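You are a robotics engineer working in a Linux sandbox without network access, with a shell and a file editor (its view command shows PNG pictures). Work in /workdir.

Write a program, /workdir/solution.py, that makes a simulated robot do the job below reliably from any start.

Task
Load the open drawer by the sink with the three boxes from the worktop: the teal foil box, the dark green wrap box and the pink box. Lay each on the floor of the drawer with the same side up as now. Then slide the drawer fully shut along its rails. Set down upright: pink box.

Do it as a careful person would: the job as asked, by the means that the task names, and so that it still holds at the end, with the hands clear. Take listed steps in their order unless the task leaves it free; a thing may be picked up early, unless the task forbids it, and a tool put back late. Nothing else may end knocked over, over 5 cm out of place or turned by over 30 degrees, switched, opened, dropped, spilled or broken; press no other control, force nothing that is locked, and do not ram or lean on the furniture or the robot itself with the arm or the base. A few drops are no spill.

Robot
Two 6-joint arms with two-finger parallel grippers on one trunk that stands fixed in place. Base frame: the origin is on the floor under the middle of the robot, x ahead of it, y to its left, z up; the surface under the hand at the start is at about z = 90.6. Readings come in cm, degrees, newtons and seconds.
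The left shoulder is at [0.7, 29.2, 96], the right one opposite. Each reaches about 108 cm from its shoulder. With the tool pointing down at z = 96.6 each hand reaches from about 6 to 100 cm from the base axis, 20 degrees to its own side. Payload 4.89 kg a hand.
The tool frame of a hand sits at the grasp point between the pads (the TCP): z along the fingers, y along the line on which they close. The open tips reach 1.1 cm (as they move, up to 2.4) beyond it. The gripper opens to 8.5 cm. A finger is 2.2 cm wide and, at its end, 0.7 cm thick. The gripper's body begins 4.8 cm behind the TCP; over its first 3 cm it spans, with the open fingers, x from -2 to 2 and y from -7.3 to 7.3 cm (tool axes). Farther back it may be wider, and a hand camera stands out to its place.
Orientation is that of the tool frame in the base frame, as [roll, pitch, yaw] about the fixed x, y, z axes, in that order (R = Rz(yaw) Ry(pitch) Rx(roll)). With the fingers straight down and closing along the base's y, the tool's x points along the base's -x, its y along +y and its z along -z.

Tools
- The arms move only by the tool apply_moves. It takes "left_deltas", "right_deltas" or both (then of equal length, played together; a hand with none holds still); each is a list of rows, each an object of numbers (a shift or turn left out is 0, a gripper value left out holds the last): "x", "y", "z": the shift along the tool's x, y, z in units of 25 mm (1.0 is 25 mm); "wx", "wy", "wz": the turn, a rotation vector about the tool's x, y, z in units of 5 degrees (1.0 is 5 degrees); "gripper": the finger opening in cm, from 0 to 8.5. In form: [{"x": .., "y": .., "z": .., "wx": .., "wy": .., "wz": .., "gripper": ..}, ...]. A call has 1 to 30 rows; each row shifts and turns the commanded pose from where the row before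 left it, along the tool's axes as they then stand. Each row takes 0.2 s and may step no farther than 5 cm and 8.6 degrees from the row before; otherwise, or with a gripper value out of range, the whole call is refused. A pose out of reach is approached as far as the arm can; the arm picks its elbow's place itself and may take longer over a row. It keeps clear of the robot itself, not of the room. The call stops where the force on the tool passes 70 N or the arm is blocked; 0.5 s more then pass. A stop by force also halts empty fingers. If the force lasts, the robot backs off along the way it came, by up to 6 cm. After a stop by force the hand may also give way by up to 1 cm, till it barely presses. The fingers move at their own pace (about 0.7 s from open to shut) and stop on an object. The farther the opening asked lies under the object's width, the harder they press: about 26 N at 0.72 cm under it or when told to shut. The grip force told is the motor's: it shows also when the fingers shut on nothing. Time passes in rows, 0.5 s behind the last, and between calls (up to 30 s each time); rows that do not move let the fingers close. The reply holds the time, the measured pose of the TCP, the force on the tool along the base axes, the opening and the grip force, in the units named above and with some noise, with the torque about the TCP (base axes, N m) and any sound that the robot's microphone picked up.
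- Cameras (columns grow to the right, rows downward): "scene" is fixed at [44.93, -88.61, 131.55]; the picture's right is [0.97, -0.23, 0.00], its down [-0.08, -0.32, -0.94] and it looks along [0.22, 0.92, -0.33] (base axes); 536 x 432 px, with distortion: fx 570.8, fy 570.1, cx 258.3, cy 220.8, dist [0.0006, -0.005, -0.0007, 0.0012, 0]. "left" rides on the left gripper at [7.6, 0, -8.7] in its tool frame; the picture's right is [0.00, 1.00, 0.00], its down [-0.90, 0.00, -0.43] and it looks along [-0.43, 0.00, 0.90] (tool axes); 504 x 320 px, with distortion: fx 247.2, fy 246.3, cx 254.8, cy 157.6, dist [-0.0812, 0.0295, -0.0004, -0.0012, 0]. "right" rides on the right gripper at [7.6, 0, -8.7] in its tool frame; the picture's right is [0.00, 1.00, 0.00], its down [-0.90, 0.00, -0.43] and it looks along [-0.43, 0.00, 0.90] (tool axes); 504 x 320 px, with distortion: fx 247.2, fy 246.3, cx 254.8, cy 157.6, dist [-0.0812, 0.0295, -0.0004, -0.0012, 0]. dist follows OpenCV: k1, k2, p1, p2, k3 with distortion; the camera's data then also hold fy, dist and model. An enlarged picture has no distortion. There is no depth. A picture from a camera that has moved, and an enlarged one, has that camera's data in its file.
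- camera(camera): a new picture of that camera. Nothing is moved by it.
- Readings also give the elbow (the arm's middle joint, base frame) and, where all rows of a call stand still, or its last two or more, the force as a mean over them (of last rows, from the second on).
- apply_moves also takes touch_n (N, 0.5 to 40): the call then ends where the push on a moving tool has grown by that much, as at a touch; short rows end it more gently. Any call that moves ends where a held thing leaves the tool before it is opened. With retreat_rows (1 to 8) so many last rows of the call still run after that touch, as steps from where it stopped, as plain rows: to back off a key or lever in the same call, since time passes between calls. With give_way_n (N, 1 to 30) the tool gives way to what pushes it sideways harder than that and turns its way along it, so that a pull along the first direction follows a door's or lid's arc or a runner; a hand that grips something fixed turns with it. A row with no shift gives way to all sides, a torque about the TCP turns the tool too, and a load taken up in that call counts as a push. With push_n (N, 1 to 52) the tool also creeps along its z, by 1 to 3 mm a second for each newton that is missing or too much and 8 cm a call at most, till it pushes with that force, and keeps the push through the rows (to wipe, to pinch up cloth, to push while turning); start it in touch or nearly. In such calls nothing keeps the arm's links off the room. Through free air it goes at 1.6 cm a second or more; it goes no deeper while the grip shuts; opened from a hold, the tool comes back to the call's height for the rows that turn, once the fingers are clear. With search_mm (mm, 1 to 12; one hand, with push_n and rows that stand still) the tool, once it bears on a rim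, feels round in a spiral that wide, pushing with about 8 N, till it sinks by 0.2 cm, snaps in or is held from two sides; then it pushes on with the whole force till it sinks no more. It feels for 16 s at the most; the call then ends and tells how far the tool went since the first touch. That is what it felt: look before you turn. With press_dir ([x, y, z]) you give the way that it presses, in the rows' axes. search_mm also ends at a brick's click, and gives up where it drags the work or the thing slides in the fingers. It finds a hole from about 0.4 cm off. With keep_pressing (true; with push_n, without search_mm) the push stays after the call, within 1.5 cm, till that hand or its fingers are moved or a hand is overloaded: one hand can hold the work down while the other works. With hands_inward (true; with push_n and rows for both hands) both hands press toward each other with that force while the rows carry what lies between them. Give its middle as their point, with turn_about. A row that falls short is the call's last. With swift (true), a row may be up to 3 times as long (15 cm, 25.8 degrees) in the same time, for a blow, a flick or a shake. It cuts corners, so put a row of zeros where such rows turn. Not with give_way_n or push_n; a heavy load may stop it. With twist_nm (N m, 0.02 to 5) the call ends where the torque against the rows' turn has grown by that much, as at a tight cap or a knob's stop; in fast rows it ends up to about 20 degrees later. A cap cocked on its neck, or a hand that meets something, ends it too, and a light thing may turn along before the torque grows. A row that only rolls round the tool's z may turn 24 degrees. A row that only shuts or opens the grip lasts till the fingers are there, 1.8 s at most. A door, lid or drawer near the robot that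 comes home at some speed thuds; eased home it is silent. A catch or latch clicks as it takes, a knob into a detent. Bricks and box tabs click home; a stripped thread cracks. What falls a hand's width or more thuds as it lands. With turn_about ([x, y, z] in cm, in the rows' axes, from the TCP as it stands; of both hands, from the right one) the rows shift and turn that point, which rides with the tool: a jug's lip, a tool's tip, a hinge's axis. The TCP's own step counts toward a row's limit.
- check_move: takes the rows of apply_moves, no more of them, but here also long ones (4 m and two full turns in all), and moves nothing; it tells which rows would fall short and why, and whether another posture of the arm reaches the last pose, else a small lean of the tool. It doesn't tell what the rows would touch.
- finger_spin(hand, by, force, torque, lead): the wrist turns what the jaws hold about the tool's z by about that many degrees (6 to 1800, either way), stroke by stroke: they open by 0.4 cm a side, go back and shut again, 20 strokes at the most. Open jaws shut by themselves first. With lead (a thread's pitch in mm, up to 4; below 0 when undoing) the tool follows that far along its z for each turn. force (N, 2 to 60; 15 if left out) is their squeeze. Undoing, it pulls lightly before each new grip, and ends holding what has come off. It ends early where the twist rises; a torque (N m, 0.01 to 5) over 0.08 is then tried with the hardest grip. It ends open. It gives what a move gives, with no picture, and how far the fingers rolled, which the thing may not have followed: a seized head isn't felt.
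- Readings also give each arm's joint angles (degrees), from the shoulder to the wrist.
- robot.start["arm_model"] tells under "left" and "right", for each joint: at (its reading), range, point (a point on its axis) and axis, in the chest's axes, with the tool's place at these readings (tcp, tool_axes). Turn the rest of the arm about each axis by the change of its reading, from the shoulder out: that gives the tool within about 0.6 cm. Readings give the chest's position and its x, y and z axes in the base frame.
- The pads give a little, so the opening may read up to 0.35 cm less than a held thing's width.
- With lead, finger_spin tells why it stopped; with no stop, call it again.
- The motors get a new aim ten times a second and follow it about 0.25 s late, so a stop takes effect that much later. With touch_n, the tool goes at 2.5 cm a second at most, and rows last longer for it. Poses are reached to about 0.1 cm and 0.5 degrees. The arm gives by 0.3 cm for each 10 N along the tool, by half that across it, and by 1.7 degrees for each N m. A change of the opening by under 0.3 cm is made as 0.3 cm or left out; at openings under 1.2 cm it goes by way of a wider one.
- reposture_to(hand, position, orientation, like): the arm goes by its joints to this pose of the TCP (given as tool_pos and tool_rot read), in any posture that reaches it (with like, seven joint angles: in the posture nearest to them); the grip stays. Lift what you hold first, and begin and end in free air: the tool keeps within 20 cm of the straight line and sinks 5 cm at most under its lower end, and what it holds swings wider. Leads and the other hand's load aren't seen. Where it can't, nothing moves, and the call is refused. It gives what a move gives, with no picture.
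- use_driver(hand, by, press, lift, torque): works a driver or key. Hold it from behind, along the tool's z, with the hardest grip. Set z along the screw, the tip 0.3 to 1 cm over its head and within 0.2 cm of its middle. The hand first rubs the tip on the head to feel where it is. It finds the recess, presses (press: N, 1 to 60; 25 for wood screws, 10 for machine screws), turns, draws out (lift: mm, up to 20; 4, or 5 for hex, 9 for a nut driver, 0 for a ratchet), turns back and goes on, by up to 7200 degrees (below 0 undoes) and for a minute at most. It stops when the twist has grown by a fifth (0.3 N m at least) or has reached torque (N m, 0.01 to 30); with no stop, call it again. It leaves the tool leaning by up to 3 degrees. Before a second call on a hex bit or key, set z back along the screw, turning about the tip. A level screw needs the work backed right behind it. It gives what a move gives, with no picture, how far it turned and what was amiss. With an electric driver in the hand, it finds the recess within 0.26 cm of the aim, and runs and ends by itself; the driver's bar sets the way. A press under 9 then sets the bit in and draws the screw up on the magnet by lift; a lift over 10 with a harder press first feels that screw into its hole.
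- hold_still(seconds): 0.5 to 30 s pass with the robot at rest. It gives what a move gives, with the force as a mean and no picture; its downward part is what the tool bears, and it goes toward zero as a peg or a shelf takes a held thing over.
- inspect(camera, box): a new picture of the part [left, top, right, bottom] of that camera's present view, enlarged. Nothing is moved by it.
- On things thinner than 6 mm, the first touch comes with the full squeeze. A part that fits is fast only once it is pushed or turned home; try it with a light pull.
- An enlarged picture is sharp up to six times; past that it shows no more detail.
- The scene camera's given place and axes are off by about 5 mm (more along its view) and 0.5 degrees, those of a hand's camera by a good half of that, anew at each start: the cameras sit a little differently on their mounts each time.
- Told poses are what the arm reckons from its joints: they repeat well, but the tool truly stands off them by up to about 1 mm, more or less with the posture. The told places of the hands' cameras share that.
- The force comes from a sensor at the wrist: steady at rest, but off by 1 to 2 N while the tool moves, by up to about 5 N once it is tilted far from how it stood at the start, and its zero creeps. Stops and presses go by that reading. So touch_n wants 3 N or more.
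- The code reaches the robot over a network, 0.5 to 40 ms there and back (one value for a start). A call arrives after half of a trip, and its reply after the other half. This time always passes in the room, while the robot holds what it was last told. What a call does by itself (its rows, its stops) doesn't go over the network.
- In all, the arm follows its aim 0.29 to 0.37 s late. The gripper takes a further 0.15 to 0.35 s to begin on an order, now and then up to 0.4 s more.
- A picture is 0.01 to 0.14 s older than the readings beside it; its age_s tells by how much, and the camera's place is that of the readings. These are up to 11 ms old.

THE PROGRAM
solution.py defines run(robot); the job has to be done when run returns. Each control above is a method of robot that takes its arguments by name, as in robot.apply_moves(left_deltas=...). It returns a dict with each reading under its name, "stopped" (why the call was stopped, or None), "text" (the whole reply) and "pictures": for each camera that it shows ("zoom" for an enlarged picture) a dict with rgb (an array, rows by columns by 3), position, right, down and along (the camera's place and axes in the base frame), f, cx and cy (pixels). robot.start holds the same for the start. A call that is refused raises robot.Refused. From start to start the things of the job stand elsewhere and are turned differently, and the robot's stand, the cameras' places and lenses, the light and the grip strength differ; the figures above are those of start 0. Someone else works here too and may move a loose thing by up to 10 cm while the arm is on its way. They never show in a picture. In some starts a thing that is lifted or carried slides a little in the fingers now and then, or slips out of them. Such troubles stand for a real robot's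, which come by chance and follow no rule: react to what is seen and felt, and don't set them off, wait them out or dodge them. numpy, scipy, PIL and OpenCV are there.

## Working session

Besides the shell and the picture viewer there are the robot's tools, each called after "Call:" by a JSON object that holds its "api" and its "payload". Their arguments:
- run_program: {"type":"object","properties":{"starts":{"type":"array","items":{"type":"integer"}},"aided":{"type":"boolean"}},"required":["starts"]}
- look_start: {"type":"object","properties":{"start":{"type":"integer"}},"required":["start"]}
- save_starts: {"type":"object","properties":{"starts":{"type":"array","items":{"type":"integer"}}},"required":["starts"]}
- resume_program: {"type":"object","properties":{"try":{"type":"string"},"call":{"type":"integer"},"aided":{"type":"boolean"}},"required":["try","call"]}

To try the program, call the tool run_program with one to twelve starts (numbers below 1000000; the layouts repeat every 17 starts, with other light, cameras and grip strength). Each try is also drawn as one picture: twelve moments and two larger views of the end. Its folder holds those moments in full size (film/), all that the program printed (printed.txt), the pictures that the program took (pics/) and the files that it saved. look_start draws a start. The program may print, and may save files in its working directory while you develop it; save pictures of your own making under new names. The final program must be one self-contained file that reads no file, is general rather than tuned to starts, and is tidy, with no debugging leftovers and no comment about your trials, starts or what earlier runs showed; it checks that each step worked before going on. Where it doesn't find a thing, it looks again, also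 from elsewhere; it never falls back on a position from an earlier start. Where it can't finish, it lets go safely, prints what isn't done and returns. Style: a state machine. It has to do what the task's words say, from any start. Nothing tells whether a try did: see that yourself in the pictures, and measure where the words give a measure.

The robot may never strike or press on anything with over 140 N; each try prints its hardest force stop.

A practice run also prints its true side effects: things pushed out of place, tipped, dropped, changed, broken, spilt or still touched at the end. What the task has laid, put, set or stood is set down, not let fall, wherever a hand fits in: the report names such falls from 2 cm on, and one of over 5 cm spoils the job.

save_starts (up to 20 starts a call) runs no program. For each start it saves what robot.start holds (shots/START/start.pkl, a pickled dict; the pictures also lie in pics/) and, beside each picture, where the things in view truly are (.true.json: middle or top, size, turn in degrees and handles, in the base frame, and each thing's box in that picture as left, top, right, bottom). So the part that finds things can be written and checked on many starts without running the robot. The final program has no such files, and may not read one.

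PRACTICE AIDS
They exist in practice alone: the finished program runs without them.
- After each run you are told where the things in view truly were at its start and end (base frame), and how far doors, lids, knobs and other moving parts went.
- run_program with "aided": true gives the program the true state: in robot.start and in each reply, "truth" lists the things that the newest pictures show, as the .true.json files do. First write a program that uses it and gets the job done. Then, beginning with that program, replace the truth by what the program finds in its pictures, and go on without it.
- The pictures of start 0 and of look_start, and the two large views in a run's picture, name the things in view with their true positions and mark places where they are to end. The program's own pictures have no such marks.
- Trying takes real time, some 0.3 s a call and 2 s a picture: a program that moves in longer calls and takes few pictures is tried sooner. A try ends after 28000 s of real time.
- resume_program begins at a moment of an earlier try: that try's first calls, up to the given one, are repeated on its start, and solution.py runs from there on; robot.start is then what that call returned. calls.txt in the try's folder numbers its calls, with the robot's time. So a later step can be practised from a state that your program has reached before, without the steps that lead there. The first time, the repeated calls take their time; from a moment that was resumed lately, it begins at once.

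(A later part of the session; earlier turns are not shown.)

```bash
cd /workdir && cat parts/h_job.py parts/z_dev.py build.py
```

```text
# ---------------------------------------------------------------- the job

class State(Enum):
    SURVEY = auto()     # find the drawer and post the left camera
    CHOOSE = auto()     # pick the next box, or go on to shut the drawer
    FIND = auto()       # look for that box and for what lies around it
    GRASP = auto()      # go to it, looking on the way, and shut the fingers on it
    SLIDE = auto()      # pull it to where it can be taken by its middle
    CARRY = auto()      # lift it and bring it over the drawer
    LOWER = auto()      # set it down on the drawer's floor and let go
    CHECK = auto()      # see that all laid boxes lie as they should
    SHUT = auto()       # push the drawer home
    RECOVER = auto()    # get the hand free after a step that went amiss
    GIVE_UP = auto()
    DONE = auto()


HANDLE = np.array([26.2, 0.0, 5.6])     # the middle of the drawer's handle, in its frame
FINGERS_TO_HANDLE = 1.8                 # from the TCP to the bar's middle when they touch
OVERHANG = 2.4                          # of the worktop over the shut drawer's face
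SQUEEZE = 0.4                           # under a box's width: firm, but too little to dent it
MOST_FINDS, MOST_MISHAPS = 14, 12


class Job:
    def __init__(self, robot):
        self.arms, self.reach = Arms(robot), Reach(robot.start)
        self.start_views = [View(hand, robot.start["pictures"][hand], self.arms.mounts)
                            for hand in self.arms.mounts if hand in robot.start["pictures"]]
        self.rng = np.random.default_rng(0)
        self.drawer = None
        self.bowl = None
        self.boxes = {}         # where each box was last seen
        self.laid = set()
        self.name = None        # the box being worked on
        self.held = None        # its pose in the tool's frame, while it is gripped
        self.finds = Counter()
        self.mishaps = 0
        self.shut = False

    def run(self):
        steps = {State.SURVEY: self.survey, State.CHOOSE: self.choose, State.FIND: self.find,
                 State.GRASP: self.grasp, State.SLIDE: self.slide, State.CARRY: self.carry,
                 State.LOWER: self.lower, State.CHECK: self.check, State.SHUT: self.push_shut,
                 State.RECOVER: self.recover, State.GIVE_UP: self.give_up}
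        state = State.SURVEY
        while state is not State.DONE:
            try:
                state = steps[state]()
            except (Interrupted, self.arms.robot.Refused) as trouble:
                print(f"{state.name}: {trouble}")
                self.mishaps += 1
                state = (State.DONE if state is State.GIVE_UP else
                         State.GIVE_UP if self.mishaps > MOST_MISHAPS else State.RECOVER)
        self.report()

    # ------------------------------------------------------------ helpers

    @property
    def size(self):
        return BOX_SIZES[self.name]

    def over_drawer(self, x, y, z, turned=0.0, lean=0.0):
        return self.drawer.pose.carry(Pose(np.array([x, y, z], float), pointing(turned, lean)))

    def loose_things(self):
        """The bowl and the boxes other than the one being worked on."""
        solids = [Solid(pose, BOX_SIZES[name] / 2) for name, pose in self.boxes.items() if name != self.name]
        if self.bowl is not None:
            solids.append(Solid(Pose(self.bowl, np.eye(3)), UP * BOWL_HEIGHT / 2, BOWL_RADIUS))
        return solids

    def travel(self, goal, opening=None):
        """Take the empty right hand to a pose, above everything that is in the way."""
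        tool, safe = self.arms.tool(), self.drawer.worktop_z + 13
        path = [goal]
        if goal.place[2] < safe:
            path.insert(0, self.raised(goal, safe))
        if tool.place[2] < safe:
            path.insert(0, self.raised(tool, safe))
        self.arms.move(*path, opening=opening)

    def raised(self, tool, z):
        """The pose lifted to z, and drawn in towards the shoulder as far as the reach demands."""
        lifted = tool.shifted(UP * (z - tool.place[2]))
        inward = (self.reach.base - tool.place) * [1, 1, 0]
        for _ in range(25):
            if self.reach.allows(lifted):
                break
            lifted = lifted.shifted(inward / np.linalg.norm(inward))
        return lifted

    def move_box(self, *path, pace):
        self.arms.move(*(pose.carry(held_tool(self.held)) for pose in path), pace=pace)
        if not self.arms.holds(self.size[1]):
            raise Interrupted(f"the {self.name} is no longer in the hand")

    def see_held(self):
        """Measure how the box lies in the hand; gives its pose."""
        tool = self.arms.tool()
        seen = sight_near(self.name, self.arms.look("right", "left"), tool.carry(self.held),
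                          [3, 0, 0.8, 0, 7, 0], GRIPPED, self.rng)
        if seen is None or not seen.sure:
            raise Interrupted(f"the {self.name} is not seen in the hand")
        self.held = tool.relative(seen.pose)
        return seen.pose

    def let_go(self):
        """Open a little and draw the fingers up past the box."""
        self.arms.grip(self.size[1] + 1.1)
        self.boxes[self.name], self.held = self.arms.tool().carry(self.held), None
        self.arms.move(self.arms.tool().shifted(UP * HOVER), pace=2.0)

    # ------------------------------------------------------------ states

    def survey(self):
        views, start = self.start_views, self.arms.tool()
        for swing in (0, 40, -40, 90):
            if swing:
                self.arms.move(Pose(start.place + [0, 0.2 * swing, 10], pointing(180 + swing, 10)))
                views = self.arms.look("right", "left")
            drawer = find_drawer(views, self.rng)
            if drawer is not None:
                drawer, share = fit_drawer(drawer, views, dict(self.arms.mounts))
                if share > 0.5:
                    break
        else:
            print("The open drawer was not found.")
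            return State.GIVE_UP
        self.drawer = drawer
        self.arms.move(aiming(drawer.pose.out([27, -30, 47]), drawer.pose.out([-6, -3, 15]), 14), hand="left")
        views = views + self.arms.look("left")
        for turned in (0, 90):
            self.arms.move(self.over_drawer(2, 0, 41, turned, -12), opening=8.5)
            views += self.arms.look("right")
        self.drawer, share = fit_drawer(drawer, views, self.arms.mounts)
        if share < 0.5:
            self.drawer = None
            raise Interrupted("the drawer's edges do not fit the pictures")
        return State.CHOOSE

    def choose(self):
        waiting = [name for name in BOX_SIZES if name not in self.laid]
        if not waiting:
            return State.SHUT
        hopeful = [name for name in waiting if self.finds[name] < MOST_FINDS]
        if not hopeful:
            return State.GIVE_UP
        self.name = hopeful[0]
        return State.FIND

    def find(self):
        self.finds[self.name] += 1
        frame, edge = self.drawer.pose, self.drawer.edge
        lookouts = [aiming(frame.out([edge + 5, y, 54]), frame.out([edge - 15, y, 22]), 22) for y in (-2, 18, -14)]
        lookouts.insert(1, self.over_drawer(2, 0, 41, 0, -12))
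        for lookout in lookouts:
            self.travel(lookout, opening=8.5)
            views = self.arms.look("right", "left")
            if lookout is lookouts[0]:
                bowl, roundness = find_bowl(views[:1], self.drawer)
                self.bowl = bowl if roundness > 0.4 else self.bowl
            sightings = {name: sight_anywhere(name, views, self.drawer, self.rng)
                         for name in BOX_SIZES if name not in self.laid}
            found = {name: seen.pose for name, seen in sightings.items() if seen is not None and seen.sure}
            self.boxes.update(found)
            if self.name in found:
                return State.GRASP
        print(f"The {self.name} is not seen.")
        self.finds[self.name] += MOST_FINDS // 2
        return State.CHOOSE

    def grasp(self):
        solids = self.loose_things() + furniture(self.drawer)
        box, grasp = facing(self.boxes[self.name], MID_AZIMUTH), None
        for height in (12.0, HOVER, HOVER, HOVER, HOVER):
            grasp = plan_grasp(self.name, box, solids, self.reach)
            if grasp is None:
                print(f"There is no room or reach to take the {self.name}.")
                self.finds[self.name] += MOST_FINDS // 2
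                return State.CHOOSE
            hover = self.raised(grasp.tool, grasp.tool.place[2] + height)
            if np.linalg.norm((hover.place - self.arms.tool().place)[:2]) > 5:
                self.travel(hover, grasp.opening)
            else:
                self.arms.move(hover, opening=grasp.opening)
            seen = sight_near(self.name, self.arms.look("right", "left"), box, [5, 5, 0, 0, 0, 12], RESTING, self.rng)
            if seen is None or not seen.sure:
                return State.CHOOSE
            moved, box = box.relative(seen.pose), seen.pose
            self.boxes[self.name] = box
            if height == HOVER and np.linalg.norm(moved.place) < 0.8 and abs(moved.yaw) < 3:
                break
        else:
            return State.CHOOSE
        goal = box.carry(Pose(np.array([grasp.offset, 0, self.size[2] / 2 - GRIP_DEPTH]), pointing(0, grasp.lean)))
        self.arms.move(goal.shifted(UP * HOVER))
        if self.arms.feel(goal, 3.5, pace=0.45) or abs(self.arms.gap - grasp.opening) > 0.3:
            raise Interrupted(f"a finger met something on the way down to the {self.name}")
        self.arms.grip(self.size[1] - SQUEEZE)
        if not self.arms.holds(self.size[1]):
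            raise Interrupted(f"the fingers did not shut on the {self.name}")
        self.held = Pose(np.zeros(3), np.eye(3)).carry(goal.relative(box))
        self.see_held()
        return State.CARRY if grasp.balanced and abs(self.held.place[0]) < 3.5 else State.SLIDE

    def slide(self):
        box = self.arms.tool().carry(self.held)
        box = Pose(box.place, turn("z", box.yaw))
        path = plan_slide(self.name, box, self.held, self.drawer, self.loose_things(), self.reach)
        if path is None:
            return State.CARRY
        self.move_box(*(pose.shifted(UP * 0.4) for pose in [box, *path]), pace=1.5)
        self.arms.feel(self.arms.tool().shifted(UP * -0.7), 3.0, pace=0.15)
        self.let_go()
        return State.GRASP

    def carry(self):
        loose = self.loose_things()
        self.place = plan_place(self.name, self.drawer, loose)
        box = self.arms.tool().carry(self.held)
        self.move_box(*plan_carry(self.name, Pose(box.place, turn("z", box.yaw)), self.place, self.drawer, loose), pace=2.5)
        return State.LOWER

    def lower(self):
        for height in (WORKTOP + CARRY_HEIGHT, RIM - 2, 1.2):
            above = self.place.shifted(UP * height)
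            if height > WORKTOP:
                self.see_held()
            self.move_box(above, pace=1.8)
            if height == RIM - 2:
                self.see_held()
                self.move_box(above, pace=1.8)
        touched = self.arms.feel(self.place.shifted(-UP * 2.5).carry(held_tool(self.held)), 4.0, pace=0.2)
        if not touched:
            raise Interrupted("the drawer's floor was not felt")
        self.let_go()
        self.laid.add(self.name)
        return State.CHECK

    def check(self):
        self.travel(self.over_drawer(2, 0, 41, 0, -12))
        self.arms.grip(8.5)
        views = self.arms.look("right", "left")
        drawer, share = fit_drawer(self.drawer, views, dict(self.arms.mounts))
        if share > 0.5 and abs(drawer.edge - self.drawer.edge) > 0.4:
            self.drawer = drawer
        for name in list(self.laid):
            seen = sight_near(name, views, self.boxes[name], [2, 2, 0.7, 0, 4, 6], np.array([5, 5, 1.5, 1, 8, 15]), self.rng)
            local = seen and self.drawer.pose.relative(seen.pose)
            if seen and seen.sure and abs(local.place[2] - BOX_SIZES[name][2] / 2) < 1.0 and local.axes[2, 2] > 0.995:
                self.boxes[name] = seen.pose
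            else:
                print(f"The {name} does not lie flat on the drawer's floor.")
                self.laid.remove(name)
        return State.CHOOSE

    def push_shut(self):
        def pushing(x, rise=0.0):
            return self.over_drawer(x, 0, HANDLE[2] + rise, 0, 18)

        touch = HANDLE[0] + FINGERS_TO_HANDLE
        home = touch - (PANEL_FACE - self.drawer.edge + OVERHANG)
        self.travel(pushing(touch + 4), opening=0.0)
        self.arms.feel(pushing(home + 4), 40.0, pace=0.5)
        for newtons in (12.0, 25.0, 40.0):
            self.arms.clicked = False
            self.arms.feel(pushing(home - 2.5), newtons, pace=0.25)
            short = self.drawer.pose.into(self.arms.tool().place)[0] - home
            if short < 0.3 or (self.arms.clicked and short < 1.0):
                self.shut = True
                break
        self.arms.move(pushing(home + 8), pushing(home + 14, 30))
        return State.DONE

    def recover(self):
        if self.drawer is None:
            return State.SURVEY
        if self.held is not None and self.arms.holds(self.size[1]):
            self.arms.feel(self.arms.tool().shifted(-UP * 30), 4.0, pace=0.4)
            self.let_go()
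        self.held = None
        self.arms.grip(max(self.arms.gap, self.size[1] + 1.1))
        tool = self.arms.tool()
        self.arms.move(self.raised(tool, tool.place[2] + HOVER))
        return State.CHOOSE

    def give_up(self):
        return State.DONE

    def report(self):
        undone = [f"the {name} is not laid in the drawer" for name in BOX_SIZES if name not in self.laid]
        if not self.shut:
            undone.append("the drawer is not shut")
        print("Not done: " + "; ".join(undone) + "." if undone else "All three boxes are in the drawer and it is shut.")


def run(robot):
    Job(robot).run()


# ---- development wrapper
import pickle as _pickle, traceback as _tb
np.set_printoptions(suppress=True, precision=2, linewidth=200)
_LOG = []; _NOW = {"truth": {}, "state": "", "job": None}
_NAMES = {"foil box": "foil box", "wrap box": "wrap box", "pink box": "zip bags box"}
_lines = []
def _say(*a):
    _lines.append(" ".join(map(str, a)))
_print = print
def print(*a):
    _say("!!", *a); _print(f"[{_NOW.get('t')}]", *a)
class _Proxy:
    def __init__(s, r): s._r = r; s.start = r.start; s.Refused = r.Refused; _LOG.append(r.start); s.n = 0
    def __getattr__(s, k):
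        def call(**kw):
            r = getattr(s._r, k)(**kw); s.n += 1
            _LOG.append(dict(r, tag=_NOW["state"], call=k, n=s.n))
            for t in r.get("truth", []): _NOW["truth"][t["name"]] = t
            if "right_tool_pos" in r:
                _NOW["t"] = r["time"]
                j = _NOW["job"]; d = j.drawer
                p = d.pose.into(r["right_tool_pos"]) if d else r["right_tool_pos"]
                t = _NOW["truth"].get(_NAMES.get(j.name))
                tr = f"| {d.pose.into(t['centre'])} {t['yaw']} {t['tilt']}" if t and d else ""
                rows = kw.get("right_deltas") or kw.get("left_deltas") or []
                _say(f"  {s.n} t{r['time']} {len(rows)}r", kw.get("touch_n", ""), p, r["right_tool_rot"], "F", r["right_force"], "gap", r["right_finger_gap"], r["right_finger_force"], (r["stopped"] or "")[:110], r.get("heard") or "", tr)
            return r
        return call
def _err(name, pose):
    t = _NOW["truth"].get(_NAMES[name])
    if not t: return ""
    yaw = t["yaw"] + (90 if t["size"][1] > 20 else 0); a = np.radians(yaw); d = pose.place - t["centre"]
    return f"err {np.array([d @ [np.cos(a), np.sin(a), 0], d @ [-np.sin(a), np.cos(a), 0], d[2], wrap(pose.yaw - yaw, 180)])} ttilt {t['tilt']}"
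def _wrap_sight(f):
    def g(name, views, *a, **k):
        s = f(name, views, *a, **k); d = _NOW["job"].drawer
        if s is None: _say("   ", f.__name__, name, None)
        else:
            l = d.pose.relative(s.pose)
            _say("   ", f.__name__, name, l.place, Rotation.from_matrix(l.axes).as_euler("xyz", degrees=True), f"r{s.rating:.2f} s{s.share:.2f}", _err(name, s.pose))
            _LOG.append({"sight": name, "place": s.pose.place, "axes": s.pose.axes})
        return s
    return g
for _n in [n for n in list(globals()) if n.startswith("sight_")]: globals()[_n] = _wrap_sight(globals()[_n])
def _wrap_show(f, show):
    def g(*a, **k):
        r = f(*a, **k); _say("   ", f.__name__, show(r)); return r
    return g
plan_grasp = _wrap_show(plan_grasp, lambda g: g and (g.offset, g.lean, g.opening))
fit_drawer = _wrap_show(fit_drawer, lambda r: (r[0].pose.place, round(r[0].pose.yaw, 2), round(r[0].edge, 2), round(r[1], 2)))
find_bowl = _wrap_show(find_bowl, lambda r: (_NOW["job"].drawer.pose.into(r[0]), round(r[1], 2), r[0] - _NOW["truth"].get("scrap bowl", {"centre": r[0]})["centre"]))
for _n in ("plan_slide", "plan_carry"):
    globals()[_n] = _wrap_show(globals()[_n], lambda p: p and [str(_NOW["job"].drawer.pose.into(q.place)) for q in p])
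def _wrap_state(f):
    def g(self):
        _NOW["state"] = f"{f.__name__} {self.name}"; _say(f.__name__.upper(), self.name)
        _LOG.append({"state": f.__name__, "drawer": self.drawer and (self.drawer.pose.place, self.drawer.pose.axes, self.drawer.edge), "mounts": dict(self.arms.mounts)})
        return f(self)
    return g
for _n in [n for n in dir(Job) if n.upper() in State.__members__ or n == "push_shut"]: setattr(Job, _n, _wrap_state(getattr(Job, _n)))
def run(robot):
    try:
        job = _NOW["job"] = Job(_Proxy(robot)); job.run()
    except Exception:
        _say(_tb.format_exc()); raise
    finally:
        open("trace.txt", "w").write("\n".join(_lines) + "\n")
        _pickle.dump(_LOG, open("log.pkl", "wb"))
import glob,sys
src=''.join(open(f).read() for f in sorted(glob.glob('parts/[a-y]_*.py'))).rstrip()+'\n'
open('core.py','w').write(src)
if 'dev' in sys.argv: open('solution.py','w').write(src+open('parts/z_dev.py').read())
if 'final' in sys.argv: open('solution.py','w').write(src)
```

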